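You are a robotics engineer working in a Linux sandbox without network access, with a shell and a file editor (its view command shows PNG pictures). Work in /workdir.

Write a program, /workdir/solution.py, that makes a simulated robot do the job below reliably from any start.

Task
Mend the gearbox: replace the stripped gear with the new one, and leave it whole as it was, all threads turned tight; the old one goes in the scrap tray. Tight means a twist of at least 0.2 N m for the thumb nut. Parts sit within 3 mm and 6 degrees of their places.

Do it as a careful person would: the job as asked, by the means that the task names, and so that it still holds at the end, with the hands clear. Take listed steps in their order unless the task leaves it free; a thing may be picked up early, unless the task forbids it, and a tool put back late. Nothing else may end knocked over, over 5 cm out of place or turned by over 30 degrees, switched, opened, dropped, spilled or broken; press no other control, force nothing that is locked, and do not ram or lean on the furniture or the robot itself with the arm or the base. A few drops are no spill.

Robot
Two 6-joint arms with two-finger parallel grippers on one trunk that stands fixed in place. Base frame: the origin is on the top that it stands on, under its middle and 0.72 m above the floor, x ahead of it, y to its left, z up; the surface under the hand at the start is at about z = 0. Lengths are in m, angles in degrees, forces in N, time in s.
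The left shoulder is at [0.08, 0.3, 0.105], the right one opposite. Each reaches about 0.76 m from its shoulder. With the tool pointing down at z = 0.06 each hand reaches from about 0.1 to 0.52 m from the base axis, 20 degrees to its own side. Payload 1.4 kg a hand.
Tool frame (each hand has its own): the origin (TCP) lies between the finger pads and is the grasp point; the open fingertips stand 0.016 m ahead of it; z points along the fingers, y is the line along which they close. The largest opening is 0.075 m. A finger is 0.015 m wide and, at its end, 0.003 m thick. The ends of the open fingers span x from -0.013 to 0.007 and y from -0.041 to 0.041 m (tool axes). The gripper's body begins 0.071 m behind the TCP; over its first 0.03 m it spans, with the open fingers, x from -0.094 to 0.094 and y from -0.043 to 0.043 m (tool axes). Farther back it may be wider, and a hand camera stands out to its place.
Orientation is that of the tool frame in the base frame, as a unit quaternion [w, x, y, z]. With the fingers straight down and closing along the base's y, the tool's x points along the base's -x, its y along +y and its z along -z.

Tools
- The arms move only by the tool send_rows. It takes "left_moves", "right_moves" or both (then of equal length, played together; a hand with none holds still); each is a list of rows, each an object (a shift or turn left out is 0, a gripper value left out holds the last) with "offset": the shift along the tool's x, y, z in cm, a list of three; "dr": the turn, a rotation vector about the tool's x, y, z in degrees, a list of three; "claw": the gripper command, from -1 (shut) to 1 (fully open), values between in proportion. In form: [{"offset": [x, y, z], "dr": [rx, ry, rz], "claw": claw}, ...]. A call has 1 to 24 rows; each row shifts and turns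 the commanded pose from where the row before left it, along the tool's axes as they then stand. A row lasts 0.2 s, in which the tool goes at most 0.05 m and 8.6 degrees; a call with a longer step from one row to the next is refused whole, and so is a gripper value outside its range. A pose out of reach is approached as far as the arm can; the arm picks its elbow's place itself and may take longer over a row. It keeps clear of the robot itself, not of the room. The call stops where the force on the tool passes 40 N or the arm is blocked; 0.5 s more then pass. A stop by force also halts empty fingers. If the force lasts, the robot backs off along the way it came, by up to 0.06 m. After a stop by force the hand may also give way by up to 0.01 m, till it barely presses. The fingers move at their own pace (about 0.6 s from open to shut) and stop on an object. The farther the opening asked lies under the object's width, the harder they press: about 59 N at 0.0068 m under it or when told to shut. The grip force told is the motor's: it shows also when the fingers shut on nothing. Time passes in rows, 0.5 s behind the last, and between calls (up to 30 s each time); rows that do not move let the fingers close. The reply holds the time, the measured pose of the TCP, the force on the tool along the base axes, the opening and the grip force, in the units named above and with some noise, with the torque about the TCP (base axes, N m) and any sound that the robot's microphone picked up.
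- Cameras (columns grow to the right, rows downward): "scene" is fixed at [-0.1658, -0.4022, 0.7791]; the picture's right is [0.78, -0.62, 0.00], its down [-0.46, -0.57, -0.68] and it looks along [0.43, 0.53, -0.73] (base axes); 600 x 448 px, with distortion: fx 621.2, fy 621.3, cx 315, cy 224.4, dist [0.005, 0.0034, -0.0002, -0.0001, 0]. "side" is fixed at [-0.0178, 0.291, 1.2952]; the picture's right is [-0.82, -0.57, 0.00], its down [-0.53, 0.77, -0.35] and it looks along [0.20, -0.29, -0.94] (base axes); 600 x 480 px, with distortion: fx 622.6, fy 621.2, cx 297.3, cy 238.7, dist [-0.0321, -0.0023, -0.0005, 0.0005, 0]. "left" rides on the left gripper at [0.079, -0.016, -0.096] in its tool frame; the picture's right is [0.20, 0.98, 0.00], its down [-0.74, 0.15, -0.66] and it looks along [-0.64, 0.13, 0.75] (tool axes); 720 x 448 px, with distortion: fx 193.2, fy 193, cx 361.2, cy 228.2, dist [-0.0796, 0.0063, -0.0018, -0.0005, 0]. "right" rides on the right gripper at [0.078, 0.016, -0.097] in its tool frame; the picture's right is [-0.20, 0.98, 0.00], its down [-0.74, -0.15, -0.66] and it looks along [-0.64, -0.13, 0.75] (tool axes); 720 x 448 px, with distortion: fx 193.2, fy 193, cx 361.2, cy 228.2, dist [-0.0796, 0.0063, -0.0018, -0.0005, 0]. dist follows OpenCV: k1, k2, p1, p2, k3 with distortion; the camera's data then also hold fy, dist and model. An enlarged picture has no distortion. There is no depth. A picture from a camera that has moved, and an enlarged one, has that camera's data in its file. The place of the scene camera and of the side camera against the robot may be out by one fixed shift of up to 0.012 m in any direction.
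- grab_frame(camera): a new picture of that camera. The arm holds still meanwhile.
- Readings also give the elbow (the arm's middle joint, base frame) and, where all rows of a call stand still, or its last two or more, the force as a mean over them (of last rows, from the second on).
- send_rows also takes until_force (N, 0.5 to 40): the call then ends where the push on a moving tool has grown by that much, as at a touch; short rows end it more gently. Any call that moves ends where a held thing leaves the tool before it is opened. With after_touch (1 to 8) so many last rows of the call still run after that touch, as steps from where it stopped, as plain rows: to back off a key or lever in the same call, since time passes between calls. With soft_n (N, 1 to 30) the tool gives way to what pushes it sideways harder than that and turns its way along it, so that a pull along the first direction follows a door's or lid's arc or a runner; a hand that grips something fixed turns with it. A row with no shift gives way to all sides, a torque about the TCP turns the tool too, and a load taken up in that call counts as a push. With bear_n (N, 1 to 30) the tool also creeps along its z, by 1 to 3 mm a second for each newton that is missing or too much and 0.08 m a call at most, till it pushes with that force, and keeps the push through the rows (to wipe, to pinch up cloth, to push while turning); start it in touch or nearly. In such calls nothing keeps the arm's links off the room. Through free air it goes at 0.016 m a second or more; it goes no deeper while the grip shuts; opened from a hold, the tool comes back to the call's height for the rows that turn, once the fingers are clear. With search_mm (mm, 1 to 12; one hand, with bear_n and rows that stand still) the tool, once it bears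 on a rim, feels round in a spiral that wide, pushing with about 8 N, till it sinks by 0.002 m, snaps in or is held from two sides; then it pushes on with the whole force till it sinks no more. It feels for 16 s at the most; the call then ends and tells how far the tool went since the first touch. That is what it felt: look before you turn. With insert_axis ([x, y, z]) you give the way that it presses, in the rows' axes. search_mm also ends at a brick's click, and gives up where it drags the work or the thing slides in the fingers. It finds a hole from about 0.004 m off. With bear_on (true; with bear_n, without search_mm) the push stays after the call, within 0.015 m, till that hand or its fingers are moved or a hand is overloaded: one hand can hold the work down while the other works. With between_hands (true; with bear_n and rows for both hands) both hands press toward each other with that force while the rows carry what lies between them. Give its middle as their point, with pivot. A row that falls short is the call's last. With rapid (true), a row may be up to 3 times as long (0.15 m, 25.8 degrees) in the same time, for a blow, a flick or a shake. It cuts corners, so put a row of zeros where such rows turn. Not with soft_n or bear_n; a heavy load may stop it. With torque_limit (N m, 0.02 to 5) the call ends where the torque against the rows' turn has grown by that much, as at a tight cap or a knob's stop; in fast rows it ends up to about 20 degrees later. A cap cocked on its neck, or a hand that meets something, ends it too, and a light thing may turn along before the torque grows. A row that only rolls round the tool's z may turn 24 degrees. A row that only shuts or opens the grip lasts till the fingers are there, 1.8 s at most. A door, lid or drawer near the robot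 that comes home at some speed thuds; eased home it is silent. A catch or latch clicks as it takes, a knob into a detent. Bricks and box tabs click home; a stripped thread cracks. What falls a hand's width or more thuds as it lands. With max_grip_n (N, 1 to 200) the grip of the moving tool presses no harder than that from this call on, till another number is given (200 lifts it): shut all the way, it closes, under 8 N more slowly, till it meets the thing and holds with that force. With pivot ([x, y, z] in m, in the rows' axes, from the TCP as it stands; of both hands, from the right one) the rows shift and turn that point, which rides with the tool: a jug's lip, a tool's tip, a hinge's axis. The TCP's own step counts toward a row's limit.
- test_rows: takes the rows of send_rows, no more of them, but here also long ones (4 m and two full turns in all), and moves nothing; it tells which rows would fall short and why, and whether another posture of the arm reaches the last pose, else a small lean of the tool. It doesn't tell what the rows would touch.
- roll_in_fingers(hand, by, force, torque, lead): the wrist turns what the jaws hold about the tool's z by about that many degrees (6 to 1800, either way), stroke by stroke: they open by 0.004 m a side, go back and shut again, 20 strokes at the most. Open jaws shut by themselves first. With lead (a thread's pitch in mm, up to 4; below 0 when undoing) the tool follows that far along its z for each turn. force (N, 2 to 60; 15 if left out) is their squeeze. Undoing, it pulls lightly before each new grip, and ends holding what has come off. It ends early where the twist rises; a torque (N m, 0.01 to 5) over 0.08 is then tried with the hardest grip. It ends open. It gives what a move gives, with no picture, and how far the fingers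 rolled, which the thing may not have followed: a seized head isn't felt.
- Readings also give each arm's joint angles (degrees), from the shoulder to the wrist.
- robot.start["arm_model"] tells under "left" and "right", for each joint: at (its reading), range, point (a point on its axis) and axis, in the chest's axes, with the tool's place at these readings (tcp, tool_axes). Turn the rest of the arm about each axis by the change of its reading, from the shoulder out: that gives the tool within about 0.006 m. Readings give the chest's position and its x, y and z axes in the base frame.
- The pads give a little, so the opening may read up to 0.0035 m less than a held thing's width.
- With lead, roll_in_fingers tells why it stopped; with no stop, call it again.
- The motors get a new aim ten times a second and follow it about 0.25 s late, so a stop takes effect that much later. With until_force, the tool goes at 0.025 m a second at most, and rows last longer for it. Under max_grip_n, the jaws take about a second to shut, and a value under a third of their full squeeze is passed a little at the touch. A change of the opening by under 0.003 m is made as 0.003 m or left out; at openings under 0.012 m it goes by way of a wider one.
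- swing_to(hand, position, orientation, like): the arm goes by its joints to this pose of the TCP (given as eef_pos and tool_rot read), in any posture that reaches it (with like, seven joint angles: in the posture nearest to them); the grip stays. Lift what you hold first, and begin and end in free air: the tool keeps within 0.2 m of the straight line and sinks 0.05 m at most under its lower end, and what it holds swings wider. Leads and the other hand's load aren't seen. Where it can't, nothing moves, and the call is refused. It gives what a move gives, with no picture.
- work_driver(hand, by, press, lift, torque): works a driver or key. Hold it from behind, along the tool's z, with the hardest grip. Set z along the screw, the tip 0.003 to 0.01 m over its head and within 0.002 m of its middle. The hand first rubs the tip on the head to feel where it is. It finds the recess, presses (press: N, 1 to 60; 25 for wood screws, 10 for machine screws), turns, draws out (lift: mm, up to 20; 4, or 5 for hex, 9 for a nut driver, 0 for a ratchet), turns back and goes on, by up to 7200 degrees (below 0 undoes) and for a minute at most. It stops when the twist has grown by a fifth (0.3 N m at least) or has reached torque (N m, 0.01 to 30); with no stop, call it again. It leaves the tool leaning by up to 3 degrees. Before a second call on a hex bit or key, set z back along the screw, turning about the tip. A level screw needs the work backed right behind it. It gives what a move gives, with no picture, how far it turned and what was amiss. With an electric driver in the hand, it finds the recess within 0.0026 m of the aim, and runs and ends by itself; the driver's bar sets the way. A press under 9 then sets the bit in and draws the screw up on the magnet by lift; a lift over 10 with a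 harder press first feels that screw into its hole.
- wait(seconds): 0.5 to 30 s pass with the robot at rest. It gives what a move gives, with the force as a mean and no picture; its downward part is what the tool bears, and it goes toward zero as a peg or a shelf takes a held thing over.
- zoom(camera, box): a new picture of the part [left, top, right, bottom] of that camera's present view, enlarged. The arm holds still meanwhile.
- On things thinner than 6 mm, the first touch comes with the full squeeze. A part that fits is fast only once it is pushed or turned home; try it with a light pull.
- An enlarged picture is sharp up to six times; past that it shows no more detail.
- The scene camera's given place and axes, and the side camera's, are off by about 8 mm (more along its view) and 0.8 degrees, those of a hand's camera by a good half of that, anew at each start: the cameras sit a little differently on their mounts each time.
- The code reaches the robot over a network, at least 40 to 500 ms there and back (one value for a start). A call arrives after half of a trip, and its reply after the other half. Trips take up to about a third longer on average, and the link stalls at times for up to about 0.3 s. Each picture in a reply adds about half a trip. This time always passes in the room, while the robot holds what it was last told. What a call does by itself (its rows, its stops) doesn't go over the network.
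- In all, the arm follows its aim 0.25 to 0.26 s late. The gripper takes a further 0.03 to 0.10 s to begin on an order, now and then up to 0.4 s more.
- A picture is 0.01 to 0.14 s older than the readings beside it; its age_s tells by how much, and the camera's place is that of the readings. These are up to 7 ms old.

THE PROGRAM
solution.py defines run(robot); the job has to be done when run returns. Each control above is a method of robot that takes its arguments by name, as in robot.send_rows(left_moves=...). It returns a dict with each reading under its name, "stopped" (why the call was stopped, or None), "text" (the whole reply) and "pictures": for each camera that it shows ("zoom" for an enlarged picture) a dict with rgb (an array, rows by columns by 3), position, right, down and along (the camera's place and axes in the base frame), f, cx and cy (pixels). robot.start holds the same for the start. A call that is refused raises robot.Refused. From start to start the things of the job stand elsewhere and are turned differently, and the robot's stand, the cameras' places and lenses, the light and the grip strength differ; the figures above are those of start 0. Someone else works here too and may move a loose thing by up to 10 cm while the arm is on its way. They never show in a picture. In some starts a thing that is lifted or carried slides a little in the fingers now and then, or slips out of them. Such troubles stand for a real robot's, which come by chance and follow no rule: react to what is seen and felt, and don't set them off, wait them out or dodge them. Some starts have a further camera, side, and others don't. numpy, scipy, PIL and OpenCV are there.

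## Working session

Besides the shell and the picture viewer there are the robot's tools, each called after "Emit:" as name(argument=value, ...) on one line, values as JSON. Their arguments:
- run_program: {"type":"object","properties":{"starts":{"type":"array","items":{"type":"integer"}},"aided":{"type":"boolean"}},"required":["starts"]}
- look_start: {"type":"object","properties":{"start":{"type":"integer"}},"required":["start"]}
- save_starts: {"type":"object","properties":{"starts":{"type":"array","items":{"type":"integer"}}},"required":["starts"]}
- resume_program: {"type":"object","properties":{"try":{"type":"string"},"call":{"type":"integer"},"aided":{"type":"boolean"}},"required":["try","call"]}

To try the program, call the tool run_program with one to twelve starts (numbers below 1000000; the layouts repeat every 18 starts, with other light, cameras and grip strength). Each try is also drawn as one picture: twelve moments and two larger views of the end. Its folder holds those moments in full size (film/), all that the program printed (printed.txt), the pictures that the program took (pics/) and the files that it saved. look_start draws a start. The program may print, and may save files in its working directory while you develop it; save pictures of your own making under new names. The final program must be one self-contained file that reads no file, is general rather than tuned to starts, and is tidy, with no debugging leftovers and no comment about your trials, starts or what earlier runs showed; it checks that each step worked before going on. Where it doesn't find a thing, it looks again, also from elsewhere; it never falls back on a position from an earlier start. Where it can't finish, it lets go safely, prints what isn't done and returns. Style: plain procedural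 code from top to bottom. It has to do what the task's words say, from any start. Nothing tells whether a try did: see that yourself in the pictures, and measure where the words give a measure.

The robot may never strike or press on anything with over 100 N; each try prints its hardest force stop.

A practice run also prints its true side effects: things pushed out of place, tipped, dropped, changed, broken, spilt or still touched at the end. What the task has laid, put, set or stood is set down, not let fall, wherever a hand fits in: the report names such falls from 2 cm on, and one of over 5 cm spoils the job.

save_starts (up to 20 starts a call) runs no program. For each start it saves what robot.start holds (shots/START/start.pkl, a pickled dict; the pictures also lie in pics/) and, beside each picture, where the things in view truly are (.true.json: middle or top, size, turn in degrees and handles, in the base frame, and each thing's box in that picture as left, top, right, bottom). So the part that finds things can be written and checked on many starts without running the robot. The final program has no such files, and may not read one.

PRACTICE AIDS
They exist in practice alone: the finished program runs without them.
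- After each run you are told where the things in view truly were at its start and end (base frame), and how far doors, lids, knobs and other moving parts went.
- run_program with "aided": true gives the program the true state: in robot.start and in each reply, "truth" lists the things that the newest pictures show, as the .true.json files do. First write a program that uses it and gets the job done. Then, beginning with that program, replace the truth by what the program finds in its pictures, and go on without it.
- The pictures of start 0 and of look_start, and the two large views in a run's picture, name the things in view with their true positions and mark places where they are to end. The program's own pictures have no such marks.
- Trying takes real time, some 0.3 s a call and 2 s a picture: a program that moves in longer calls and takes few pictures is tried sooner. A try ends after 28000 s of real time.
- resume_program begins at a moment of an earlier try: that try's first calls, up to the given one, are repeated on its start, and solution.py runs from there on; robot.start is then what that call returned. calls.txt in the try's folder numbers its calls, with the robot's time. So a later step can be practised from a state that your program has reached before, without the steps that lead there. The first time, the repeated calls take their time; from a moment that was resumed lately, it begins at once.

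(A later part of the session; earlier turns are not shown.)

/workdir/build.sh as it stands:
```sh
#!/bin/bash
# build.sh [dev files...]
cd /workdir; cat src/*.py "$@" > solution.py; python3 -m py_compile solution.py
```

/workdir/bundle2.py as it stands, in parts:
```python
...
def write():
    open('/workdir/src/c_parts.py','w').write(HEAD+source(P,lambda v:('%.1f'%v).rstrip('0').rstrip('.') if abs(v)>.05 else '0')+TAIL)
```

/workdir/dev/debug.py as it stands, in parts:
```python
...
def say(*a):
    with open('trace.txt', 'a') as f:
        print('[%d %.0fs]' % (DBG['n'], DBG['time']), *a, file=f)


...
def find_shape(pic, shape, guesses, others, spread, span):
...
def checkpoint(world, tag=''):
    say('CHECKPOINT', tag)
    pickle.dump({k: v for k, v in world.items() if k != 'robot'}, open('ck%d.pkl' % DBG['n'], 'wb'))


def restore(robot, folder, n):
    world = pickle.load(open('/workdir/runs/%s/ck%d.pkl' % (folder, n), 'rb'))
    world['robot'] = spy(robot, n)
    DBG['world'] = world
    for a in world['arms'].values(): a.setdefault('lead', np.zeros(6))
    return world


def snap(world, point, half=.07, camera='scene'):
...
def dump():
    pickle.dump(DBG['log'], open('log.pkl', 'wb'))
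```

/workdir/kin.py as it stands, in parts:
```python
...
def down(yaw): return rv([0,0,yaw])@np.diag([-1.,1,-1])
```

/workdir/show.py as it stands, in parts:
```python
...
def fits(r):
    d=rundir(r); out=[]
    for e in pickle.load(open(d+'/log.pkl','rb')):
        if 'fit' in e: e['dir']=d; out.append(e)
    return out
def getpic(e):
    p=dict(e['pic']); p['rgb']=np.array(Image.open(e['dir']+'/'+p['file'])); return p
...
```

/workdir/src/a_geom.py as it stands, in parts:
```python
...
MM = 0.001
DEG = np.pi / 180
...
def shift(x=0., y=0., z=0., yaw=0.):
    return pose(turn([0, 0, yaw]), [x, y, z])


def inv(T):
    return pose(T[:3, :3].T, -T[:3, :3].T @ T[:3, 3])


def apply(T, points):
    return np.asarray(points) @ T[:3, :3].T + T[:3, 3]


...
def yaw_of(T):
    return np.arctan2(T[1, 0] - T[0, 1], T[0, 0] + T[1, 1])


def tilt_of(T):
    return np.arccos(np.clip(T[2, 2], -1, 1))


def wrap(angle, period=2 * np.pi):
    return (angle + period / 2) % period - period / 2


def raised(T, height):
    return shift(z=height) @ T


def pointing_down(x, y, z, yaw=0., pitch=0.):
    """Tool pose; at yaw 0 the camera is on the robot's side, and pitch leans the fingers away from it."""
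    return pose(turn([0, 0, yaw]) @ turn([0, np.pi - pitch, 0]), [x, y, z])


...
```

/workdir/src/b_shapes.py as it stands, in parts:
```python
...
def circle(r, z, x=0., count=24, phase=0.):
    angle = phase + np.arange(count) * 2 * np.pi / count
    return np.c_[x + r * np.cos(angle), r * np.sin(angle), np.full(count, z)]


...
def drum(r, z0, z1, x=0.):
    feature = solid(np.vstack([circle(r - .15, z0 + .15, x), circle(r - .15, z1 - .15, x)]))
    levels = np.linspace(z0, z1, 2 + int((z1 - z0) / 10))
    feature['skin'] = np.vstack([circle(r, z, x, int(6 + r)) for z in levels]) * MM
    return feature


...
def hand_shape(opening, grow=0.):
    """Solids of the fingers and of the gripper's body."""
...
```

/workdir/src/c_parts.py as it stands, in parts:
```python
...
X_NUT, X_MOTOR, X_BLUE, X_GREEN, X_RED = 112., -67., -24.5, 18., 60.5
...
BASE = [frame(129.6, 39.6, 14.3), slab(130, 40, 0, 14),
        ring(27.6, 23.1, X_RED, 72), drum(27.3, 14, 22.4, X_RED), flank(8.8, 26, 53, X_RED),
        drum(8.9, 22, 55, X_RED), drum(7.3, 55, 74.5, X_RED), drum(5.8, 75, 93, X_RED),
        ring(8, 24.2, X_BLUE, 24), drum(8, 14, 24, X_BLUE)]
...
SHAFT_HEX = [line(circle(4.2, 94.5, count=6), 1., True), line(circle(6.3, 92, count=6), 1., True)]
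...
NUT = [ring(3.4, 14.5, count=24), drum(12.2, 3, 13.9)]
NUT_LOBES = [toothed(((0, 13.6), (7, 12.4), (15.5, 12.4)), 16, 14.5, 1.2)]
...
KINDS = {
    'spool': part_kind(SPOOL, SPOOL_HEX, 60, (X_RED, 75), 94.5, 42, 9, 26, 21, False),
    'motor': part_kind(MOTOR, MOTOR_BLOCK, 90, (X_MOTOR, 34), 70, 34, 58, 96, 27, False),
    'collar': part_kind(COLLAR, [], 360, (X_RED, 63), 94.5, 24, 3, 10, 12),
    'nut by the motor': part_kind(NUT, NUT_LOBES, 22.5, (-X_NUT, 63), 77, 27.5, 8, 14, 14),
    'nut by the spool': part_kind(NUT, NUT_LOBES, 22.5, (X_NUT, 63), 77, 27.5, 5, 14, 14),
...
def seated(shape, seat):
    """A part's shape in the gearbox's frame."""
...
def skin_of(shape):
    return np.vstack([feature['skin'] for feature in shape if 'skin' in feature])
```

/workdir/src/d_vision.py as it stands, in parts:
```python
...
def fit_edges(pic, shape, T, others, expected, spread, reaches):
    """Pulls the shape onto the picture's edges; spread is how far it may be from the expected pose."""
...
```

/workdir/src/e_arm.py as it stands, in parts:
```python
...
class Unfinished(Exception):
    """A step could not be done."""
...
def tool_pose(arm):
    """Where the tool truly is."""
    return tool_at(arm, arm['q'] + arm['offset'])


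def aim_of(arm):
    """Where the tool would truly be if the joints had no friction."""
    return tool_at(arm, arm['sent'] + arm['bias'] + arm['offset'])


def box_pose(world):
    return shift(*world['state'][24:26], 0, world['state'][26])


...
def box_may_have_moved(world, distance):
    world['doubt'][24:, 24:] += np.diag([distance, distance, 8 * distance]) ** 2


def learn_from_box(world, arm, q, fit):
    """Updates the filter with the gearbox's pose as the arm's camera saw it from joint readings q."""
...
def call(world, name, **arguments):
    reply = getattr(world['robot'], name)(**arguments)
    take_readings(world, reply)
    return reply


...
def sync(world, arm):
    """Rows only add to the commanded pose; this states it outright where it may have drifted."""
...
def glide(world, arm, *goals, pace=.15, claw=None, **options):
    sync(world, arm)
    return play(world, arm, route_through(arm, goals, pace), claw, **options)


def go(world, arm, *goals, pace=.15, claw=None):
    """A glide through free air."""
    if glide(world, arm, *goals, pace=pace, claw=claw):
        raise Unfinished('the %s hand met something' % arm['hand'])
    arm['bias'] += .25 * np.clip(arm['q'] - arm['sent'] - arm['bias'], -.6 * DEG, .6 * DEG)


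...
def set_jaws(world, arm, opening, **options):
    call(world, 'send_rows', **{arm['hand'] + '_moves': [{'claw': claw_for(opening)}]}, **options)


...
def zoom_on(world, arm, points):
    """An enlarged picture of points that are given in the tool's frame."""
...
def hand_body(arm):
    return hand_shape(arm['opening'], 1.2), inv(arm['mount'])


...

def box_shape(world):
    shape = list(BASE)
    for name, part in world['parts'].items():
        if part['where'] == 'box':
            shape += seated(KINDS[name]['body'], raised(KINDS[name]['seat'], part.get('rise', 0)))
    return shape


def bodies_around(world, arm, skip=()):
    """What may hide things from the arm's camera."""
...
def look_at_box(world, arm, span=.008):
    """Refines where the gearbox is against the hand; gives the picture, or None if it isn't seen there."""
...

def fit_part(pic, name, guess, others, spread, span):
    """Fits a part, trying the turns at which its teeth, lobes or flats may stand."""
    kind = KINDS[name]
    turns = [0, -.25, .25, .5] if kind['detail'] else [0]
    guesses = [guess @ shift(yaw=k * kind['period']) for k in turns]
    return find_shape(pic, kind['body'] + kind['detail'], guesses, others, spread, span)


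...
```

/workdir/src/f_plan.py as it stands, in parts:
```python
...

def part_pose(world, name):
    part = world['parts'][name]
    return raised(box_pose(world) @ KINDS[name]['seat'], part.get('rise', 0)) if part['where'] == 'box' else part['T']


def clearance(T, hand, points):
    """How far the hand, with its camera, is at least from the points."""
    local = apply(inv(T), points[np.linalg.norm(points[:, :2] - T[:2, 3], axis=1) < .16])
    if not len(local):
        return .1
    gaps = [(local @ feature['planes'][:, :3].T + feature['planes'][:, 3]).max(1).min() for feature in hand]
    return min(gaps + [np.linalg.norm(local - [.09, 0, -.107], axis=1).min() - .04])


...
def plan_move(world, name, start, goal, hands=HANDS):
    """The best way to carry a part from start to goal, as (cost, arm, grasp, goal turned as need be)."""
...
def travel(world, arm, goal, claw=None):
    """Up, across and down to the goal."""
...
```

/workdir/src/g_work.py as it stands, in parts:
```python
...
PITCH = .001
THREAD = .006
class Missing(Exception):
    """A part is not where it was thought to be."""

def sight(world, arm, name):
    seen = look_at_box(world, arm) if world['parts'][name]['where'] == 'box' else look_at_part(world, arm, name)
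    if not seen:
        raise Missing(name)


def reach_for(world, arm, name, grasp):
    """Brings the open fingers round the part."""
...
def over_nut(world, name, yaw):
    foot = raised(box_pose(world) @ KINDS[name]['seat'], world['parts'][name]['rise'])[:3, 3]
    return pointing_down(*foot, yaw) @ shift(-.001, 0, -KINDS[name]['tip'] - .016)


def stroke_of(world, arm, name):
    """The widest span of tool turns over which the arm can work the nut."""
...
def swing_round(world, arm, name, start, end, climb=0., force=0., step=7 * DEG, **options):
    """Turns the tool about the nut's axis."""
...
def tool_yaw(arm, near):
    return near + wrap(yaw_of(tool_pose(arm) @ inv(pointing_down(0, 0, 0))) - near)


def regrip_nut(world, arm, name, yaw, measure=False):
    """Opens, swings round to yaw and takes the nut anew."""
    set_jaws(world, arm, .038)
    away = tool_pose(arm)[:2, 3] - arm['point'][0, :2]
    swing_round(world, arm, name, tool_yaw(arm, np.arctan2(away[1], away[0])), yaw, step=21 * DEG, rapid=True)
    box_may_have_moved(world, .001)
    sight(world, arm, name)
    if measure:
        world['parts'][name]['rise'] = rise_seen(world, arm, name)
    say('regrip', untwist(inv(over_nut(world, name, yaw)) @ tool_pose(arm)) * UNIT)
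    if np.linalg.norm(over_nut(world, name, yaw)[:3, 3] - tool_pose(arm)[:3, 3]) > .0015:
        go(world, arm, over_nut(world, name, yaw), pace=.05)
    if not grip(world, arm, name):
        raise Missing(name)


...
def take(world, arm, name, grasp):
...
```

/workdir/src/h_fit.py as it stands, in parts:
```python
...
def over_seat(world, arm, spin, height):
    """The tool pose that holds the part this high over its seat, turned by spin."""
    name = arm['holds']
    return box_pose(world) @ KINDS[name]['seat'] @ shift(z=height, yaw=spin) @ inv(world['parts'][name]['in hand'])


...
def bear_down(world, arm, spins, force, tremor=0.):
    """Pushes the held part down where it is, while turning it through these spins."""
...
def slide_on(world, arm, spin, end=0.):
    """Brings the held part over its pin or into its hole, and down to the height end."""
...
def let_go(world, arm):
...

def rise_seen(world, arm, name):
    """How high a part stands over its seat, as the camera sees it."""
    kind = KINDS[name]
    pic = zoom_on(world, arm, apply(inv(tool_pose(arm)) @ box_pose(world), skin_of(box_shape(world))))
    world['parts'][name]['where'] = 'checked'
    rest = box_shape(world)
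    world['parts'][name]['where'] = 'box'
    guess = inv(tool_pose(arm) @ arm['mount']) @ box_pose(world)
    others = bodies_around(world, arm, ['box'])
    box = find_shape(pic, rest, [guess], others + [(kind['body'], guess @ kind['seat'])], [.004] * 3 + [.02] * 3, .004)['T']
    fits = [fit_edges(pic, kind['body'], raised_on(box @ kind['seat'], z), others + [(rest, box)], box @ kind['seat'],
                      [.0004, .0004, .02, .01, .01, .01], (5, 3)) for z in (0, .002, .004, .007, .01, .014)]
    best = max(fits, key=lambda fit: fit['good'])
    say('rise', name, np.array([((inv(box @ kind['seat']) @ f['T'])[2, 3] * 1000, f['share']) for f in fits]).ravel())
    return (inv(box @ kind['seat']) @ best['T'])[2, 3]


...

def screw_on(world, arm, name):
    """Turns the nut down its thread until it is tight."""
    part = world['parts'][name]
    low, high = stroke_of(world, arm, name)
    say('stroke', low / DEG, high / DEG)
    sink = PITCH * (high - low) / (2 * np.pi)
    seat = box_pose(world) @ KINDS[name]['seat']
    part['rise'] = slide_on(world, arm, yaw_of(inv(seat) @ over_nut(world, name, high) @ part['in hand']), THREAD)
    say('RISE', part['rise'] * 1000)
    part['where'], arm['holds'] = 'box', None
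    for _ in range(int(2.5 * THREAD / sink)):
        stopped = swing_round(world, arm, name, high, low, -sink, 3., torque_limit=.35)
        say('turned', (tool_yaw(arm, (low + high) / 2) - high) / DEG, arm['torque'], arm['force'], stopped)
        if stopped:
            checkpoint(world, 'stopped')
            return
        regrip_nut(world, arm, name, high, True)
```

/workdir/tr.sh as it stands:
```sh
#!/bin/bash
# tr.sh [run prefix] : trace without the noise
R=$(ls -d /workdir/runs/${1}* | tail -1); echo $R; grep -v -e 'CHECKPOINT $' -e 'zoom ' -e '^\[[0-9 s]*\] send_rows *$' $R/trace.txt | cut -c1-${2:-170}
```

Emit:
resume_program(try="016_start4", call=556)

```text
start 4: the program ran to its end; ended at 1141 s after 112 calls; force stops 0; side effects: none; picture: runs/017_start4/film.png
truly, at the start (base frame, m): gearbox base middle [0.316, -0.17, 0.038], turned -76.0 degrees; output gear middle [0.331, -0.228, 0.054], turned -76.0 degrees; spacer middle [0.31, -0.146, 0.019], turned -76.0 degrees; gear middle [0.176, -0.063, 0.016], turned 59.0 degrees; blue gear middle [0.31, -0.146, 0.04], turned -76.0 degrees; pillar middle [0.289, -0.061, 0.035], turned -76.0 degrees; pillar middle [0.344, -0.279, 0.035], turned -76.0 degrees; gearbox cover middle [0.316, -0.17, 0.063], turned -76.0 degrees; shaft collar middle [0.331, -0.228, 0.068], turned -76.0 degrees; thumb nut middle [0.289, -0.061, 0.07], turned -76.0 degrees; thumb nut middle [0.344, -0.279, 0.07], turned -76.0 degrees; winch motor middle [0.3, -0.105, 0.082], turned -76.0 degrees; spool middle [0.331, -0.228, 0.088], turned -76.0 degrees; stripped gear middle [0.321, -0.187, 0.03], turned -76.0 degrees; scrap tray top [0.324, 0.16, 0.004], turned -87.0 degrees; scrap tray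 middle [0.324, 0.16, 0.015], turned -87.0 degrees
truly, at the end (base frame, m): gearbox base middle [0.317, -0.17, 0.038], turned -74.0 degrees; output gear middle [0.333, -0.228, 0.054], turned -74.0 degrees; gear middle [0.322, -0.187, 0.03], turned -12.0 degrees; blue gear middle [0.311, -0.146, 0.04], turned -81.0 degrees; spacer middle [0.322, -0.187, 0.05], turned -75.0 degrees; pillar middle [0.287, -0.062, 0.035], turned -75.0 degrees; pillar middle [0.347, -0.278, 0.035], turned -74.0 degrees; gearbox cover middle [0.317, -0.17, 0.063], turned -74.0 degrees; thumb nut middle [0.287, -0.062, 0.076], turned -145.0 degrees; thumb nut middle [0.347, -0.278, 0.07], turned 93.0 degrees; winch motor middle [0.236, -0.468, 0.048], turned -8.0 degrees; spool middle [0.376, -0.388, 0.013], turned -34.0 degrees; stripped gear middle [0.264, 0.06, 0.02], turned -12.0 degrees; scrap tray top [0.324, 0.16, 0.004], turned -87.0 degrees; leaflet middle [0.515, -0.109, 0.133], turned -93.0 degrees; scrap tray middle [0.324, 0.16, 0.015], turned -87.0 degrees
```

```bash
cd /workdir && ./tr.sh 017 170 | grep -v -e 'fit look_at_box' -e 'fit rise_seen' -e 'regrip'
```

```text
/workdir/runs/017_start4
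[557 0s]   fit look_in_hand:nut by the motor p557 share 0.83 good 78 [ 1.07 -2.15 -3.1   0.44  0.    0.27]
[558 0s]   fit look_in_hand:nut by the motor p558 share 0.86 good 81 [ 0.19 -0.36 -0.39 -0.22 -0.21  0.03]
[559 0s]   fit look_in_hand:nut by the motor p559 share 0.85 good 81 [ 0.05 -0.08 -0.09 -0.06 -0.05  0.03]
[559 0s] CHECKPOINT holding nut by the motor
[559 0s] stroke -71.46616261364262 168.53383738635736
[563 900s]   fit look_in_hand:nut by the motor p563 share 0.80 good 76 [ 0.03 -0.1  -0.06 -0.1  -0.03 -0.03]
[563 900s] line up nut by the motor [ 2.55 -1.1  19.31 -0.39 -0.67 -0.11]
[565 905s] line up nut by the motor [ 0.63 -0.77 17.56  0.   -0.41  0.23]
[567 910s] line up nut by the motor [ 0.01  0.02 18.03  0.01 -0.1  -0.09]
[568 912s] lower 7.028824495839143 [-0.37  0.41  7.87 -0.11  0.13 -0.12] [0.6 1.  0.7]
[569 913s] lower 3.0 [-0.13  0.43  5.46  0.08  0.11 -0.09] [-0.1  1.5  1.3]
[569 913s] RISE 5.455415711365472
[570 914s] send_rows stopped in row 3 (right hand): the torque grew by the amount asked; the commanded pose is now the measured one stopped in row 3 (right hand): the tor
[570 914s] turned -5.135871258575604 [ 0.44 -0.16 -0.08] [ 0.  -0.4  1.5] True
[570 914s] CHECKPOINT stopped
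[571 916s] wait [ 0.09  0.02 -0.09]
[576 918s] rise nut by the motor [ 5.01  0.92  5.04  0.93  5.04  0.93  5.04  0.93  9.85  0.33 14.45  0.24]
[576 918s] CHECKPOINT nut by the motor
[581 934s]   fit look_at_part:nut by the spool p581 share 0.83 good 100 [ 0.1   3.93 -3.93 -0.05 -0.46 -0.13]
[581 934s] reach nut by the spool 0.021 [-0.51  0.81 -3.28  0.16 -0.87  0.08]
[584 937s]   fit look_at_part:nut by the spool p584 share 0.75 good 89 [ 0.15 -0.96 -0.29 -0.2  -0.46  0.13]
[584 937s] reach nut by the spool 0 [-0.43 -0.07 -0.29  0.04  0.25 -0.2 ]
[586 940s] lifted [-0.22  0.1   0.06 -0.17  0.22 -0.03] [ 0.7  0.  -2.1] 0.027
[587 940s]   fit look_in_hand:nut by the spool p587 share 0.81 good 80 [ 0.77 -0.42 -0.02 -0.13 -0.74  0.63]
[587 940s] CHECKPOINT holding nut by the spool
[587 940s] stroke -118.42952371600258 129.5704762839974
[593 955s]   fit look_in_hand:nut by the spool p593 share 0.76 good 77 [-0.17 -0.12  0.05 -0.08  0.33  0.01]
[593 955s] line up nut by the spool [-0.68  4.25 23.27 -0.16 -0.36 -0.13]
[595 960s] line up nut by the spool [-0.56  1.02 19.67  0.11 -0.19 -0.  ]
[597 965s] line up nut by the spool [ 1.27  0.44 19.31 -0.14 -0.35 -0.01]
[599 970s] line up nut by the spool [-0.27  0.4  20.03 -0.09 -0.11 -0.34]
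[600 972s] lower 9.034669791813506 [-2.19  1.09  8.93  0.21  0.25 -0.29] [0.3 0.4 0.8]
[601 973s] lower 3.0 [-1.45  0.59  4.99  0.28  0.26 -0.31] [-0.6  0.5  5.6]
[601 973s] RISE 4.991591486732464
[603 982s] turned -247.56123086288727 [-0.01 -0.19  0.05] [-0.4 -0.7  2.1] False
[607 986s] rise nut by the spool [ 1.66  0.23  4.48  0.82  4.5   0.82  4.51  0.8  11.87  0.14 14.67  0.28]
[611 1000s] turned -247.2680829479663 [-0.07 -0.44  0.13] [-2.1 -0.5  3.1] False
[615 1004s] rise nut by the spool [ 1.5   0.2   3.88  0.84  3.87  0.83  4.87  0.34 10.4   0.15 13.9   0.3 ]
[619 1020s] turned -247.5212201764533 [-0.03 -0.39  0.06] [0.3 0.3 3. ] False
[623 1024s] rise nut by the spool [ 1.07  0.19  3.35  0.81  3.35  0.81  8.04  0.14  9.84  0.15 13.18  0.29]
[626 1038s] turned -247.32054329486675 [-0.11 -0.4   0.04] [ 1.8 -0.6  3. ] False
[630 1043s] rise nut by the spool [ 2.63  0.7   2.67  0.71  2.65  0.71  7.81  0.19  9.68  0.15 12.59  0.31]
[633 1058s] turned -247.1872618909652 [ 0.03 -0.33  0.08] [ 2.4 -0.4  3.5] False
[637 1062s] rise nut by the spool [ 2.12  0.7   2.14  0.7   2.08  0.71  7.24  0.22 11.66  0.3  11.6   0.34]
[640 1077s] turned -247.51197978576056 [-0.09 -0.06  0.01] [-1.3  1.1  3.6] False
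[644 1082s] rise nut by the spool [ 1.1   0.82  1.11  0.82  1.19  0.62  6.65  0.16 10.92  0.31 13.48  0.14]
[648 1098s] turned -247.32281347751461 [-0.09 -0.37  0.05] [1.2 0.  1.9] False
[652 1102s] rise nut by the spool [ 0.61  0.79  0.62  0.76  4.29  0.22  7.77  0.18 10.3   0.32 12.74  0.17]
[655 1117s] turned -247.4094073026491 [-0.14 -0.4   0.05] [1.1 0.7 3.1] False
[659 1122s] rise nut by the spool [ 0.09  0.79  0.08  0.79  4.5   0.17  7.39  0.16  9.85  0.34 14.91  0.18]
[662 1136s] send_rows stopped in row 8 (right hand): the torque grew by the amount asked; the commanded pose is now the measured one stopped in row 8 (right hand): the to
[662 1136s] turned -205.69220813381597 [-0.06  0.24 -0.11] [-2.4  1.  -0.5] True
[662 1136s] CHECKPOINT stopped
[663 1137s] wait [ 0.02 -0.07 -0.08]
[668 1140s] rise nut by the spool [ 0.39  0.81  0.41  0.75  0.33  0.79  9.78  0.19 12.88  0.26 12.84  0.31]
[668 1140s] CHECKPOINT nut by the spool
```

```bash
cd /workdir && cat > dev/x9.py <<'E'


def run(robot):
    try:
        world = restore(robot, '017_start4', 662)
        arm = world['arms']['right']; name = 'nut by the spool'
        sync(world, arm)
        y0 = tool_yaw(arm, 0); b0 = world['state'][26]
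        def step(a, b):
            swing_round(world, arm, name, y0 + a * DEG, y0 + b * DEG, 0, 3.)
            call(world, 'wait', seconds=.5)
            say('aim', b, 'got %.2f' % ((tool_yaw(arm, y0) - y0) / DEG), arm['torque'], arm['force'])
        def look():
            box_may_have_moved(world, .002); look_at_box(world, arm); say('box', (world['state'][26] - b0) / DEG)
        look()
        seq = [0, 1.5, 3, 4.5, 6, 8, 10, 14, 20, 30, 45, 60, 45, 30, 20, 14, 10, 6, 3, 0, -2, -4, -6, -8, -10, -13, -16, -20, -25, -30]
        for a, b in zip(seq, seq[1:]):
            step(a, b)
            if b in (10, 60, 0, -6, -10, -16, -20, -30): look()
    except Exception:
        import traceback; say(traceback.format_exc())
    finally:
        dump()
E
./build.sh dev/debug.py dev/x9.py
```

```text
(no output)
```

Emit:
resume_program(try="017_start4", call=662)

```text
start 4: the program ran to its end; ended at 1212 s after 69 calls; force stops 0; side effects: winch nut1 is still touched; picture: runs/018_start4/film.png
truly, at the start (base frame, m): gearbox base middle [0.316, -0.17, 0.038], turned -76.0 degrees; output gear middle [0.331, -0.228, 0.054], turned -76.0 degrees; spacer middle [0.31, -0.146, 0.019], turned -76.0 degrees; gear middle [0.176, -0.063, 0.016], turned 59.0 degrees; blue gear middle [0.31, -0.146, 0.04], turned -76.0 degrees; pillar middle [0.289, -0.061, 0.035], turned -76.0 degrees; pillar middle [0.344, -0.279, 0.035], turned -76.0 degrees; gearbox cover middle [0.316, -0.17, 0.063], turned -76.0 degrees; shaft collar middle [0.331, -0.228, 0.068], turned -76.0 degrees; thumb nut middle [0.289, -0.061, 0.07], turned -76.0 degrees; thumb nut middle [0.344, -0.279, 0.07], turned -76.0 degrees; winch motor middle [0.3, -0.105, 0.082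], turned -76.0 degrees; spool middle [0.331, -0.228, 0.088], turned -76.0 degrees; stripped gear middle [0.321, -0.187, 0.03], turned -76.0 degrees; scrap tray top [0.324, 0.16, 0.004], turned -87.0 degrees; scrap tray middle [0.324, 0.16, 0.015], turned -87.0 degrees
truly, at the end (base frame, m): gearbox base middle [0.317, -0.17, 0.038], turned -75.0 degrees; output gear middle [0.333, -0.228, 0.054], turned -74.0 degrees; gear middle [0.322, -0.187, 0.03], turned -12.0 degrees; blue gear middle [0.311, -0.146, 0.04], turned -81.0 degrees; pillar middle [0.288, -0.062, 0.035], turned -75.0 degrees; pillar middle [0.347, -0.278, 0.035], turned -74.0 degrees; gearbox cover middle [0.317, -0.169, 0.063], turned -75.0 degrees; shaft collar middle [0.307, -0.42, 0.005], turned 0.0 degrees; thumb nut middle [0.287, -0.062, 0.076], turned -145.0 degrees; thumb nut middle [0.347, -0.278, 0.07], turned 80.0 degrees; winch motor middle [0.236, -0.468, 0.048], turned -8.0 degrees; spool middle [0.376, -0.388, 0.013], turned -34.0 degrees; stripped gear middle [0.264, 0.06, 0.02], turned -12.0 degrees; scrap tray top [0.324, 0.16, 0.004], turned -87.0 degrees; leaflet middle [0.515, -0.109, 0.133], turned -93.0 degrees; scrap tray middle [0.324, 0.16, 0.015], turned -87.0 degrees
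```

```bash
cd /workdir && ./tr.sh 018 170 | grep -v -e 'fit look_at_box' -e 'fit rise_seen' -e 'regrip'
```

```text
/workdir/runs/018_start4
[664 1136s] box -0.3499821438975644
[666 1139s] aim 1.5 got 0.54 [ 0.11 -0.24 -0.25] [-3.5  0.8  0.3]
[668 1142s] aim 3 got 1.51 [ 0.06 -0.08 -0.26] [-1.9  0.1  1.9]
[670 1144s] aim 4.5 got 2.91 [ 0.09  0.06 -0.26] [-1.8 -0.5  1.8]
[672 1146s] aim 6 got 4.61 [ 0.05  0.09 -0.23] [-2.2  0.3  0.7]
[674 1149s] aim 8 got 6.64 [ 0.08 -0.05 -0.21] [-2.7  1.  -0.1]
[676 1151s] aim 10 got 8.46 [ 0.04  0.25 -0.17] [-2.   0.9  1.7]
[677 1151s] box -0.09100798466533525
[679 1154s] aim 14 got 12.57 [ 0.04  0.18 -0.21] [-2.  -0.4  3. ]
[681 1156s] aim 20 got 18.90 [-0.03  0.12 -0.14] [-2.8 -0.8  1.9]
[683 1159s] aim 30 got 29.75 [ 0.2  -0.28 -0.12] [-4.3 -0.8  0.4]
[685 1162s] aim 45 got 45.10 [ 0.11 -0.08 -0.07] [-3.3 -2.7  1.9]
[687 1164s] aim 60 got 60.25 [ 0.1  -0.04 -0.07] [-3.4 -1.1  1.5]
[688 1164s] box -0.10919556286202756
[690 1168s] aim 45 got 45.59 [ 0.06 -0.01  0.1 ] [ 2.8 -0.5  4.1]
[692 1171s] aim 30 got 31.04 [ 0.15 -0.21  0.08] [1.  0.4 2.9]
[694 1173s] aim 20 got 20.74 [-0.1   0.19  0.15] [2.7 1.3 4.6]
[696 1176s] aim 14 got 15.20 [-0.07  0.17  0.1 ] [ 2.3 -0.4  5.1]
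[698 1178s] aim 10 got 11.18 [-0.01  0.13  0.16] [2.3 0.3 4.3]
[699 1178s] box -0.34634510905870525
[701 1181s] aim 6 got 7.65 [-0.15  0.23  0.19] [3.1 0.9 5.5]
[703 1183s] aim 3 got 5.24 [-0.06 -0.06  0.2 ] [2.5 1.  4.3]
[705 1185s] aim 0 got 2.23 [-0.08 -0.04  0.23] [1.2 0.9 5.5]
[706 1185s] box -0.3868449724831581
[708 1188s] aim -2 got 0.78 [-0.01 -0.2   0.36] [-0.3  0.   4.4]
[710 1191s] aim -4 got -0.95 [-0.04 -0.19  0.38] [1.4 0.9 3.7]
[712 1193s] aim -6 got -3.08 [-0.12  0.1   0.35] [3.2 0.7 4.4]
[713 1193s] box -0.4035334318008575
[715 1196s] aim -8 got -5.04 [-0.05 -0.12  0.39] [1.8 0.8 2.7]
[717 1198s] aim -10 got -6.45 [ 0.03 -0.16  0.47] [0.6 0.1 3.4]
[718 1198s] box -0.5379942931842545
[720 1201s] aim -13 got -9.71 [-0.04 -0.09  0.44] [2.1 0.1 4.4]
[722 1204s] aim -16 got -13.02 [-0.07 -0.01  0.4 ] [2.4 0.4 3.6]
[723 1204s] box -0.6246556472891321
[725 1206s] aim -20 got -17.48 [-0.07  0.14  0.35] [1.8 0.5 4.1]
[726 1206s] box -0.5925268902348277
[728 1209s] aim -25 got -21.27 [-0.17 -0.11  0.41] [ 1.7 -0.7  5.1]
[730 1212s] aim -30 got -25.98 [-0.1   0.27  0.6 ] [ 2.7 -0.3  5.7]
[731 1212s] box -0.46446680831403875
```

```bash
cd /workdir && cat > /tmp/a.py <<'E'
exec(open('/workdir/show.py').read().split("if __name__")[0])
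ims=[]
for e in fits('018'):
    a=e['arms']['right']; tool=inv(e['T'])@inv(a['mount'])
    p=getpic(e); o=[(hand_shape(a['opening'],1.2),inv(a['mount']))]
    S=e['T']@KINDS['nut by the spool']['seat']
    best=max((fit_edges(p,NUT+NUT_LOBES,S@shift(yaw=k*22.5*DEG),o,S@shift(yaw=k*22.5*DEG),[.001,.001,.001,.003,.003,.3],(5,3,3)) for k in (0,.25,.5,.75)),key=lambda f:f['good'])
    N=inv(S)@best['T']; ty=yaw_of(tool@inv(pointing_down(0,0,0)))
    print(e['n'],'share %.2f'%best['share'],N[:3,3]*1000,'nut %.1f'%(wrap(yaw_of(N),22.5*DEG)/DEG),'tool %.1f'%(ty/DEG),'in fingers %.1f'%(wrap(yaw_of(N)-ty,22.5*DEG)/DEG),a['opening'])
E
python3 /tmp/a.py; python3 - <<'E'
import pickle
L=pickle.load(open('/workdir/runs/018_start4/log.pkl','rb'))
print([ (e['reply']['right_gripper_force'],e['reply']['right_opening']) for e in L if e.get('call')=='wait'][::3])
E
```

```text
664 share 0.76 [ 0.35 -0.34 -0.28] nut 10.2 tool -0.9 in fingers 11.2 0.027
677 share 0.81 [ 0.5  -0.21 -0.05] nut -4.3 tool 7.4 in fingers 10.8 0.027
688 share 0.83 [ 0.32 -0.27  0.02] nut 2.8 tool 59.4 in fingers 10.9 0.027
699 share 0.83 [ 0.47 -0.18 -0.19] nut -0.5 tool 10.8 in fingers 11.2 0.027
706 share 0.81 [ 0.39 -0.36 -0.24] nut -9.0 tool 1.8 in fingers -10.8 0.027
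713 share 0.73 [ 0.45 -0.42 -0.31] nut 8.4 tool -3.6 in fingers -10.5 0.027
718 share 0.73 [ 0.43 -0.4  -0.19] nut 6.3 tool -6.8 in fingers -9.4 0.027
723 share 0.74 [ 0.38 -0.3   0.02] nut 3.5 tool -13.3 in fingers -5.7 0.0266
726 share 0.76 [ 0.31 -0.27  0.04] nut 2.9 tool -17.8 in fingers -1.8 0.0263
731 share 0.75 [ 0.22 -0.44 -0.08] nut -1.9 tool -26.5 in fingers 2.1 0.0263
[(53.8, 0.027), (53.9, 0.027), (53.9, 0.027), (53.9, 0.027), (54.1, 0.027), (53.8, 0.027), (54.0, 0.027), (53.8, 0.027), (53.9, 0.0266), (54.2, 0.0263)]
```

```bash
cd /workdir
python3 - <<'E'
p='/workdir/src/h_fit.py'; s=open(p).read()
s=s[:s.index("def screw_on")]
s+='''def tighten(world, arm, name, yaw, idle):
    """Turns on in small steps; tells whether the twist, beyond the idle reading, shows the nut to be tight."""
    twists = []
    while len(twists) < 12:
        swing_round(world, arm, name, yaw, yaw - 3 * DEG, force=3.)
        yaw -= 3 * DEG
        twists.append(arm['torque'][2] - idle)
        say('twist', twists[-1], (tool_yaw(arm, yaw) - yaw) / DEG)
        if len(twists) >= 3 and np.mean(twists[-2:]) < .1:
            return False
        if np.mean(twists[-2:]) > .38:
            return True
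    return np.mean(twists[-6:]) > .24


def screw_down(world, arm, name):
    """Turns the nut down its thread until it is tight."""
    part = world['parts'][name]
    low, high = stroke_of(world, arm, name)
    say('stroke', low / DEG, high / DEG)
    idle, stopped = [.1], False
    for _ in range(int(3 * THREAD / PITCH * 2 * np.pi / (high - low))):
        yaw = tool_yaw(arm, (low + high) / 2)
        if yaw - low < 50 * DEG or arm['opening'] > .03:
            regrip_nut(world, arm, name, high, True)
            yaw = high
        if stopped and tighten(world, arm, name, yaw, np.median(idle)):
            return
        yaw = tool_yaw(arm, yaw)
        sink = min(part['rise'], PITCH * (yaw - low) / (2 * np.pi))
        swing_round(world, arm, name, yaw, yaw - 2 * DEG, force=3.)
        stopped = swing_round(world, arm, name, yaw - 2 * DEG, low, -sink, 3., torque_limit=.3)
        part['rise'] -= sink * (yaw - tool_yaw(arm, (low + high) / 2)) / (yaw - low)
        say('turned', (tool_yaw(arm, (low + high) / 2) - yaw) / DEG, arm['torque'], arm['force'], stopped)
        if part['rise'] > .001 and not stopped:
            idle.append(arm['torque'][2])
        stopped = stopped or arm['torque'][2] > np.median(idle) + .15
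    raise Unfinished('the %s does not get tight' % name)


def shaft_turn(world, arm):
    """The turn at which the output shaft's flats stand."""
    shaft = box_pose(world) @ shift(X_RED * MM)
    pic = zoom_on(world, arm, apply(inv(tool_pose(arm)) @ shaft, np.vstack([circle(.015, .07), circle(.015, .1)])))
    guess = inv(tool_pose(arm) @ arm['mount']) @ shaft
    shape = SHAFT_HEX + [drum(5.4, 75, 92)]
    fit = find_shape(pic, shape, [guess @ shift(yaw=k * 10 * DEG) for k in range(6)],
                     bodies_around(world, arm, ['box']), [.001] * 3 + [.002] * 2 + [.3], .001)
    return yaw_of(inv(guess) @ fit['T'])
'''
open(p,'w').write(s)
E
cat > dev/x10.py <<'E'


def run(robot):
    try:
        world = restore(robot, '017_start4', 668)
        arm = world['arms']['right']
        for name, rise in (('nut by the motor', .005), ('nut by the spool', 0.)):
            world['parts'][name]['rise'] = rise
            reach_for(world, arm, name, inv(part_pose(world, name)) @ over_nut(world, name, stroke_of(world, arm, name)[1]))
            screw_down(world, arm, name)
            glide(world, arm, tool_pose(arm))
            set_jaws(world, arm, .04)
            go(world, arm, raised(aim_of(arm), .025))
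            look_at_box(world, arm)
            rise_seen(world, arm, name)
            checkpoint(world, name)
        for name in ('collar', 'motor', 'spool'):
            seat = box_pose(world) @ KINDS[name]['seat']
            if name == 'spool':
                world['parts'][name]['T'] = shift(*world['parts'][name]['T'][:3, 3], -34 * DEG)
            cost, arm, G, goal = plan_move(world, name, part_pose(world, name), seat, ['right'])
            spin = yaw_of(inv(seat) @ goal)
            say('PLAN', name, cost, yaw_of(G @ inv(pointing_down(0, 0, 0))) / DEG, tilt_of(G @ inv(pointing_down(0, 0, 0))) / DEG, spin / DEG)
            take(world, arm, name, G)
            checkpoint(world, 'holding ' + name)
            if name == 'spool':
                travel(world, arm, over_seat(world, arm, spin, .03)); look_at_box(world, arm)
                t = shaft_turn(world, arm); say('SHAFT', t / DEG)
                spin += wrap(t - spin, 60 * DEG)
            h = slide_on(world, arm, spin)
            say('HEIGHT', h * 1000)
            last = 2
            for f in (6,) if name == 'collar' else (6, 10, 14, 18, 22, 26, 30, 34):
                h = bear_down(world, arm, [spin] * 6, np.linspace(last, f, 6)); last = f
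                if h < .0005 and f >= 14: break
            snap(world, tool_pose(arm)[:3, 3] - [0, 0, .01])
            let_go(world, arm)
            look_at_box(world, arm)
            rise_seen(world, arm, name)
            checkpoint(world, name)
    except Exception:
        import traceback; say(traceback.format_exc())
    finally:
        dump()
E
./build.sh dev/debug.py dev/x10.py
```

```text
(no output)
```

Emit:
resume_program(try="017_start4", call=668)

```text
start 4: the program ran to its end; ended at 1182 s after 23 calls; force stops 0; side effects: none; picture: runs/019_start4/film.png
truly, at the start (base frame, m): gearbox base middle [0.316, -0.17, 0.038], turned -76.0 degrees; output gear middle [0.331, -0.228, 0.054], turned -76.0 degrees; spacer middle [0.31, -0.146, 0.019], turned -76.0 degrees; gear middle [0.176, -0.063, 0.016], turned 59.0 degrees; blue gear middle [0.31, -0.146, 0.04], turned -76.0 degrees; pillar middle [0.289, -0.061, 0.035], turned -76.0 degrees; pillar middle [0.344, -0.279, 0.035], turned -76.0 degrees; gearbox cover middle [0.316, -0.17, 0.063], turned -76.0 degrees; shaft collar middle [0.331, -0.228, 0.068], turned -76.0 degrees; thumb nut middle [0.289, -0.061, 0.07], turned -76.0 degrees; thumb nut middle [0.344, -0.279, 0.07], turned -76.0 degrees; winch motor middle [0.3, -0.105, 0.082], turned -76.0 degrees; spool middle [0.331, -0.228, 0.088], turned -76.0 degrees; stripped gear middle [0.321, -0.187, 0.03], turned -76.0 degrees; scrap tray top [0.324, 0.16, 0.004], turned -87.0 degrees; scrap tray middle [0.324, 0.16, 0.015], turned -87.0 degrees
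truly, at the end (base frame, m): gearbox base middle [0.317, -0.17, 0.038], turned -74.0 degrees; output gear middle [0.333, -0.228, 0.054], turned -74.0 degrees; gear middle [0.322, -0.187, 0.03], turned -12.0 degrees; blue gear middle [0.311, -0.146, 0.04], turned -81.0 degrees; pillar middle [0.287, -0.062, 0.035], turned -75.0 degrees; pillar middle [0.347, -0.278, 0.035], turned -74.0 degrees; gearbox cover middle [0.317, -0.17, 0.063], turned -74.0 degrees; thumb nut middle [0.287, -0.062, 0.075], turned -28.0 degrees; thumb nut middle [0.347, -0.278, 0.07], turned 93.0 degrees; winch motor middle [0.236, -0.468, 0.048], turned -8.0 degrees; spool middle [0.376, -0.388, 0.013], turned -34.0 degrees; stripped gear middle [0.264, 0.06, 0.02], turned -12.0 degrees; scrap tray top [0.324, 0.16, 0.004], turned -87.0 degrees; leaflet middle [0.515, -0.109, 0.133], turned -93.0 degrees; scrap tray middle [0.324, 0.16, 0.015], turned -87.0 degrees
```

```bash
cd /workdir && ./tr.sh 019 210 | grep -v -e 'fit rise_seen' | tail -32
```

```text
/workdir/runs/019_start4
[673 1155s]   fit look_at_box p673 share 0.79 good 573 [-1.88 -0.85  0.89  0.51  0.44  0.04]
[673 1155s] reach nut by the motor 0.018000000000000002 [ 2.81 -1.13  1.77 -0.28  0.23 -0.35]
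[676 1158s]   fit look_at_box p676 share 0.78 good 540 [-1.05  1.3   0.13  0.27  0.06  0.27]
[676 1158s] reach nut by the motor 0 [ 0.4  -0.04 -0.99  0.09  0.25  0.3 ]
[676 1158s] stroke -75.6467998234572 168.35320017654277
[679 1161s]   fit look_at_box p679 share 0.77 good 530 [-0.21  0.03 -0.05  0.07 -0.02  0.08]
[680 1161s] rise nut by the motor [-3.77  0.07  5.52  0.61  5.51  0.61  5.52  0.61 10.6   0.08 15.65  0.26]
[680 1161s] regrip [-0.03  0.79  1.47 -0.13  0.13 -0.2 ]
[685 1174s] turned -243.99237456541832 [-0.04  0.08  0.03] [0.6 0.4 2.5] False
[688 1179s]   fit look_at_box p688 share 0.78 good 514 [-0.23  2.47  0.59  0.42  0.19 -0.06]
[689 1179s] rise nut by the motor [ 1.44  0.09  5.08  0.25  5.19  0.25  5.16  0.25 11.7   0.12 15.    0.31]
[689 1179s] regrip [-2.87  0.3  11.22 -0.46 -0.87 -0.26]
[691 1182s] Traceback (most recent call last):
  File "solution.py", line 1323, in run
    screw_down(world, arm, name)
    ~~~~~~~~~~^^^^^^^^^^^^^^^^^^
  File "solution.py", line 1195, in screw_down
    regrip_nut(world, arm, name, high, True)
    ~~~~~~~~~~^^^^^^^^^^^^^^^^^^^^^^^^^^^^^^
  File "solution.py", line 1003, in regrip_nut
    raise Missing(name)
<run_path>.Missing: nut by the motor
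```

```bash
cd /workdir && python3 show.py 019 680 689
```

```text
(no output)
```

View /workdir/v/m.png

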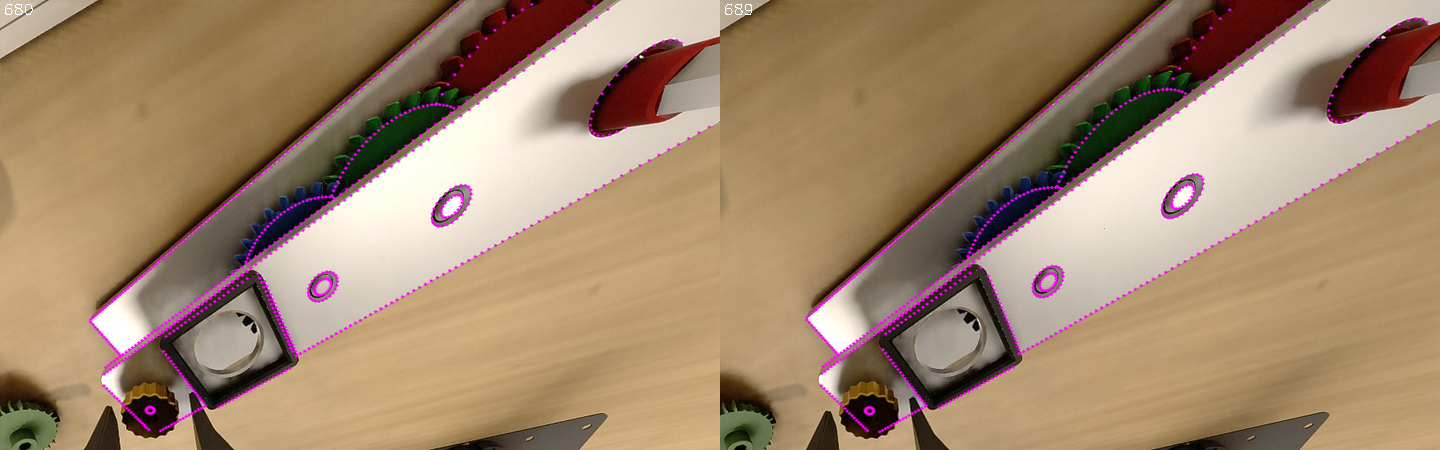

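```bash
cd /workdir && python3 - <<'E'
p='/workdir/src/h_fit.py'; s=open(p).read()
a=s.index("def rise_seen"); b=s.index("def tighten")
s=s[:a]+s[b:]
open(p,'w').write(s)
p='/workdir/src/e_arm.py'; s=open(p).read()
a=s.index("def box_shape"); b=s.index("def fit_part")
s=s[:a]+'''def box_shape(world, skip=()):
    shape = list(BASE)
    for name, part in world['parts'].items():
        if part['where'] == 'box' and name not in skip:
            shape += seated(KINDS[name]['body'], raised(KINDS[name]['seat'], part['rise']))
    return shape


def part_pose(world, name):
    part = world['parts'][name]
    return raised(box_pose(world) @ KINDS[name]['seat'], part['rise']) if part['where'] == 'box' else part['T']


def bodies_around(world, arm, skip=()):
    """What may hide things from the arm's camera."""
    to_camera = inv(tool_pose(arm) @ arm['mount'])
    bodies = [hand_body(arm)]
    if 'gearbox' not in skip:
        bodies.append((box_shape(world, skip), to_camera @ box_pose(world)))
    for name, part in world['parts'].items():
        if name not in skip and part['where'] == 'table':
            bodies.append((KINDS[name]['body'], to_camera @ part['T']))
        elif name not in skip and name == arm['holds']:
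            bodies.append((KINDS[name]['body'], inv(arm['mount']) @ part['in hand']))
    return bodies


def look_at_box(world, arm, span=.008, without=()):
    """Refines where the gearbox is against the hand; tells whether it is seen there."""
    shape = box_shape(world, without)
    pic = zoom_on(world, arm, apply(inv(tool_pose(arm)) @ box_pose(world), skin_of(shape)))
    to_camera = inv(tool_pose(arm) @ arm['mount'])
    guess = to_camera @ box_pose(world)
    others = bodies_around(world, arm, ['gearbox'])
    others += [(KINDS[name]['body'], to_camera @ part_pose(world, name)) for name in without]
    fit = find_shape(pic, shape, [guess], others, [span] * 3 + [4 * span] * 3, span)
    if fit['share'] < .55:
        guesses = [guess @ shift(yaw=angle * DEG) for angle in (0, -4, 4, -8, 8)]
        fit = max(fit, find_shape(pic, shape, guesses, others, [.02] * 3 + [.1] * 3, .03), key=lambda f: f['good'])
    if fit['share'] < .45 or fit['good'] < 80:
        return False
    learn_from_box(world, arm, arm['q'], fit)
    return True


'''+s[b:]
s+='''

def look_at_seat(world, arm, name):
    """Measures how high a part stands over its seat; tells whether it is seen there."""
    part, kind = world['parts'][name], KINDS[name]
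    if not look_at_box(world, arm, without=[name]):
        return False
    skin = skin_of(kind['body'])
    pic = zoom_on(world, arm, apply(inv(tool_pose(arm)) @ part_pose(world, name), skin + .004 * np.sign(skin)))
    seat = inv(tool_pose(arm) @ arm['mount']) @ box_pose(world) @ kind['seat']
    others = bodies_around(world, arm, [name])
    spread = [.0005, .0005, .004, DEG / 2, DEG / 2, .3 if kind['detail'] else .01]
    fits = [fit_part(pic, name, seat @ shift(z=part['rise'] + z), others, spread, .001) for z in (0, -.003, .003, .007)]
    fit = max(fits, key=lambda fit: fit['score'])
    if fit['share'] < .45:
        return False
    part['rise'] = (inv(seat) @ fit['T'])[2, 3]
    say('rise', name, part['rise'] * 1000, fit['share'])
    return True
'''
open(p,'w').write(s)
p='/workdir/src/f_plan.py'; s=open(p).read()
a=s.index("def part_pose"); b=s.index("def clearance"); s=s[:a]+s[b:]
open(p,'w').write(s)
p='/workdir/src/g_work.py'; s=open(p).read()
a=s.index("    sight(world, arm, name)\n    if measure"); b=s.index("    say('regrip'")
s=s[:a]+"    if not look_at_seat(world, arm, name):\n        raise Missing(name)\n"+s[b:]
s=s.replace("yaw, measure=False):","yaw):")
open(p,'w').write(s)
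for p in ('/workdir/src/h_fit.py','/workdir/dev/x10.py'):
    s=open(p).read().replace("high, True)","high)").replace("['box'])","['gearbox'])").replace("            look_at_box(world, arm)\n            rise_seen(world, arm, name)","            say(look_at_seat(world, arm, name))")
    open(p,'w').write(s)
E
./build.sh dev/debug.py dev/x10.py
```

```text
(no output)
```

Emit:
resume_program(try="017_start4", call=668)

```text
start 4: the program ran to its end; ended at 1360 s after 122 calls; force stops 0; side effects: winch out is still touched; winch nut1 is still touched; picture: runs/020_start4/film.png
truly, at the start (base frame, m): gearbox base middle [0.316, -0.17, 0.038], turned -76.0 degrees; output gear middle [0.331, -0.228, 0.054], turned -76.0 degrees; spacer middle [0.31, -0.146, 0.019], turned -76.0 degrees; gear middle [0.176, -0.063, 0.016], turned 59.0 degrees; blue gear middle [0.31, -0.146, 0.04], turned -76.0 degrees; pillar middle [0.289, -0.061, 0.035], turned -76.0 degrees; pillar middle [0.344, -0.279, 0.035], turned -76.0 degrees; gearbox cover middle [0.316, -0.17, 0.063], turned -76.0 degrees; shaft collar middle [0.331, -0.228, 0.068], turned -76.0 degrees; thumb nut middle [0.289, -0.061, 0.07], turned -76.0 degrees; thumb nut middle [0.344, -0.279, 0.07], turned -76.0 degrees; winch motor middle [0.3, -0.105, 0.082], turned -76.0 degrees; spool middle [0.331, -0.228, 0.088], turned -76.0 degrees; stripped gear middle [0.321, -0.187, 0.03], turned -76.0 degrees; scrap tray top [0.324, 0.16, 0.004], turned -87.0 degrees; scrap tray middle [0.324, 0.16, 0.015], turned -87.0 degrees
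truly, at the end (base frame, m): gearbox base middle [0.359, -0.173, 0.038], turned -88.0 degrees; output gear middle [0.36, -0.233, 0.054], turned -86.0 degrees; gear middle [0.359, -0.191, 0.03], turned -27.0 degrees; blue gear middle [0.358, -0.148, 0.04], turned -94.0 degrees; pillar middle [0.356, -0.061, 0.035], turned -88.0 degrees; pillar middle [0.362, -0.285, 0.035], turned -88.0 degrees; gearbox cover middle [0.359, -0.173, 0.063], turned -88.0 degrees; shaft collar middle [0.307, -0.42, 0.005], turned 0.0 degrees; thumb nut middle [0.355, -0.061, 0.07], turned 177.0 degrees; thumb nut middle [0.362, -0.285, 0.07], turned 52.0 degrees; winch motor middle [0.236, -0.468, 0.048], turned -8.0 degrees; spool middle [0.376, -0.388, 0.013], turned -34.0 degrees; stripped gear middle [0.264, 0.06, 0.02], turned -12.0 degrees; scrap tray top [0.324, 0.16, 0.004], turned -87.0 degrees; leaflet middle [0.617, -0.15, 0.133], turned -101.0 degrees; scrap tray middle [0.324, 0.16, 0.015], turned -87.0 degrees
```

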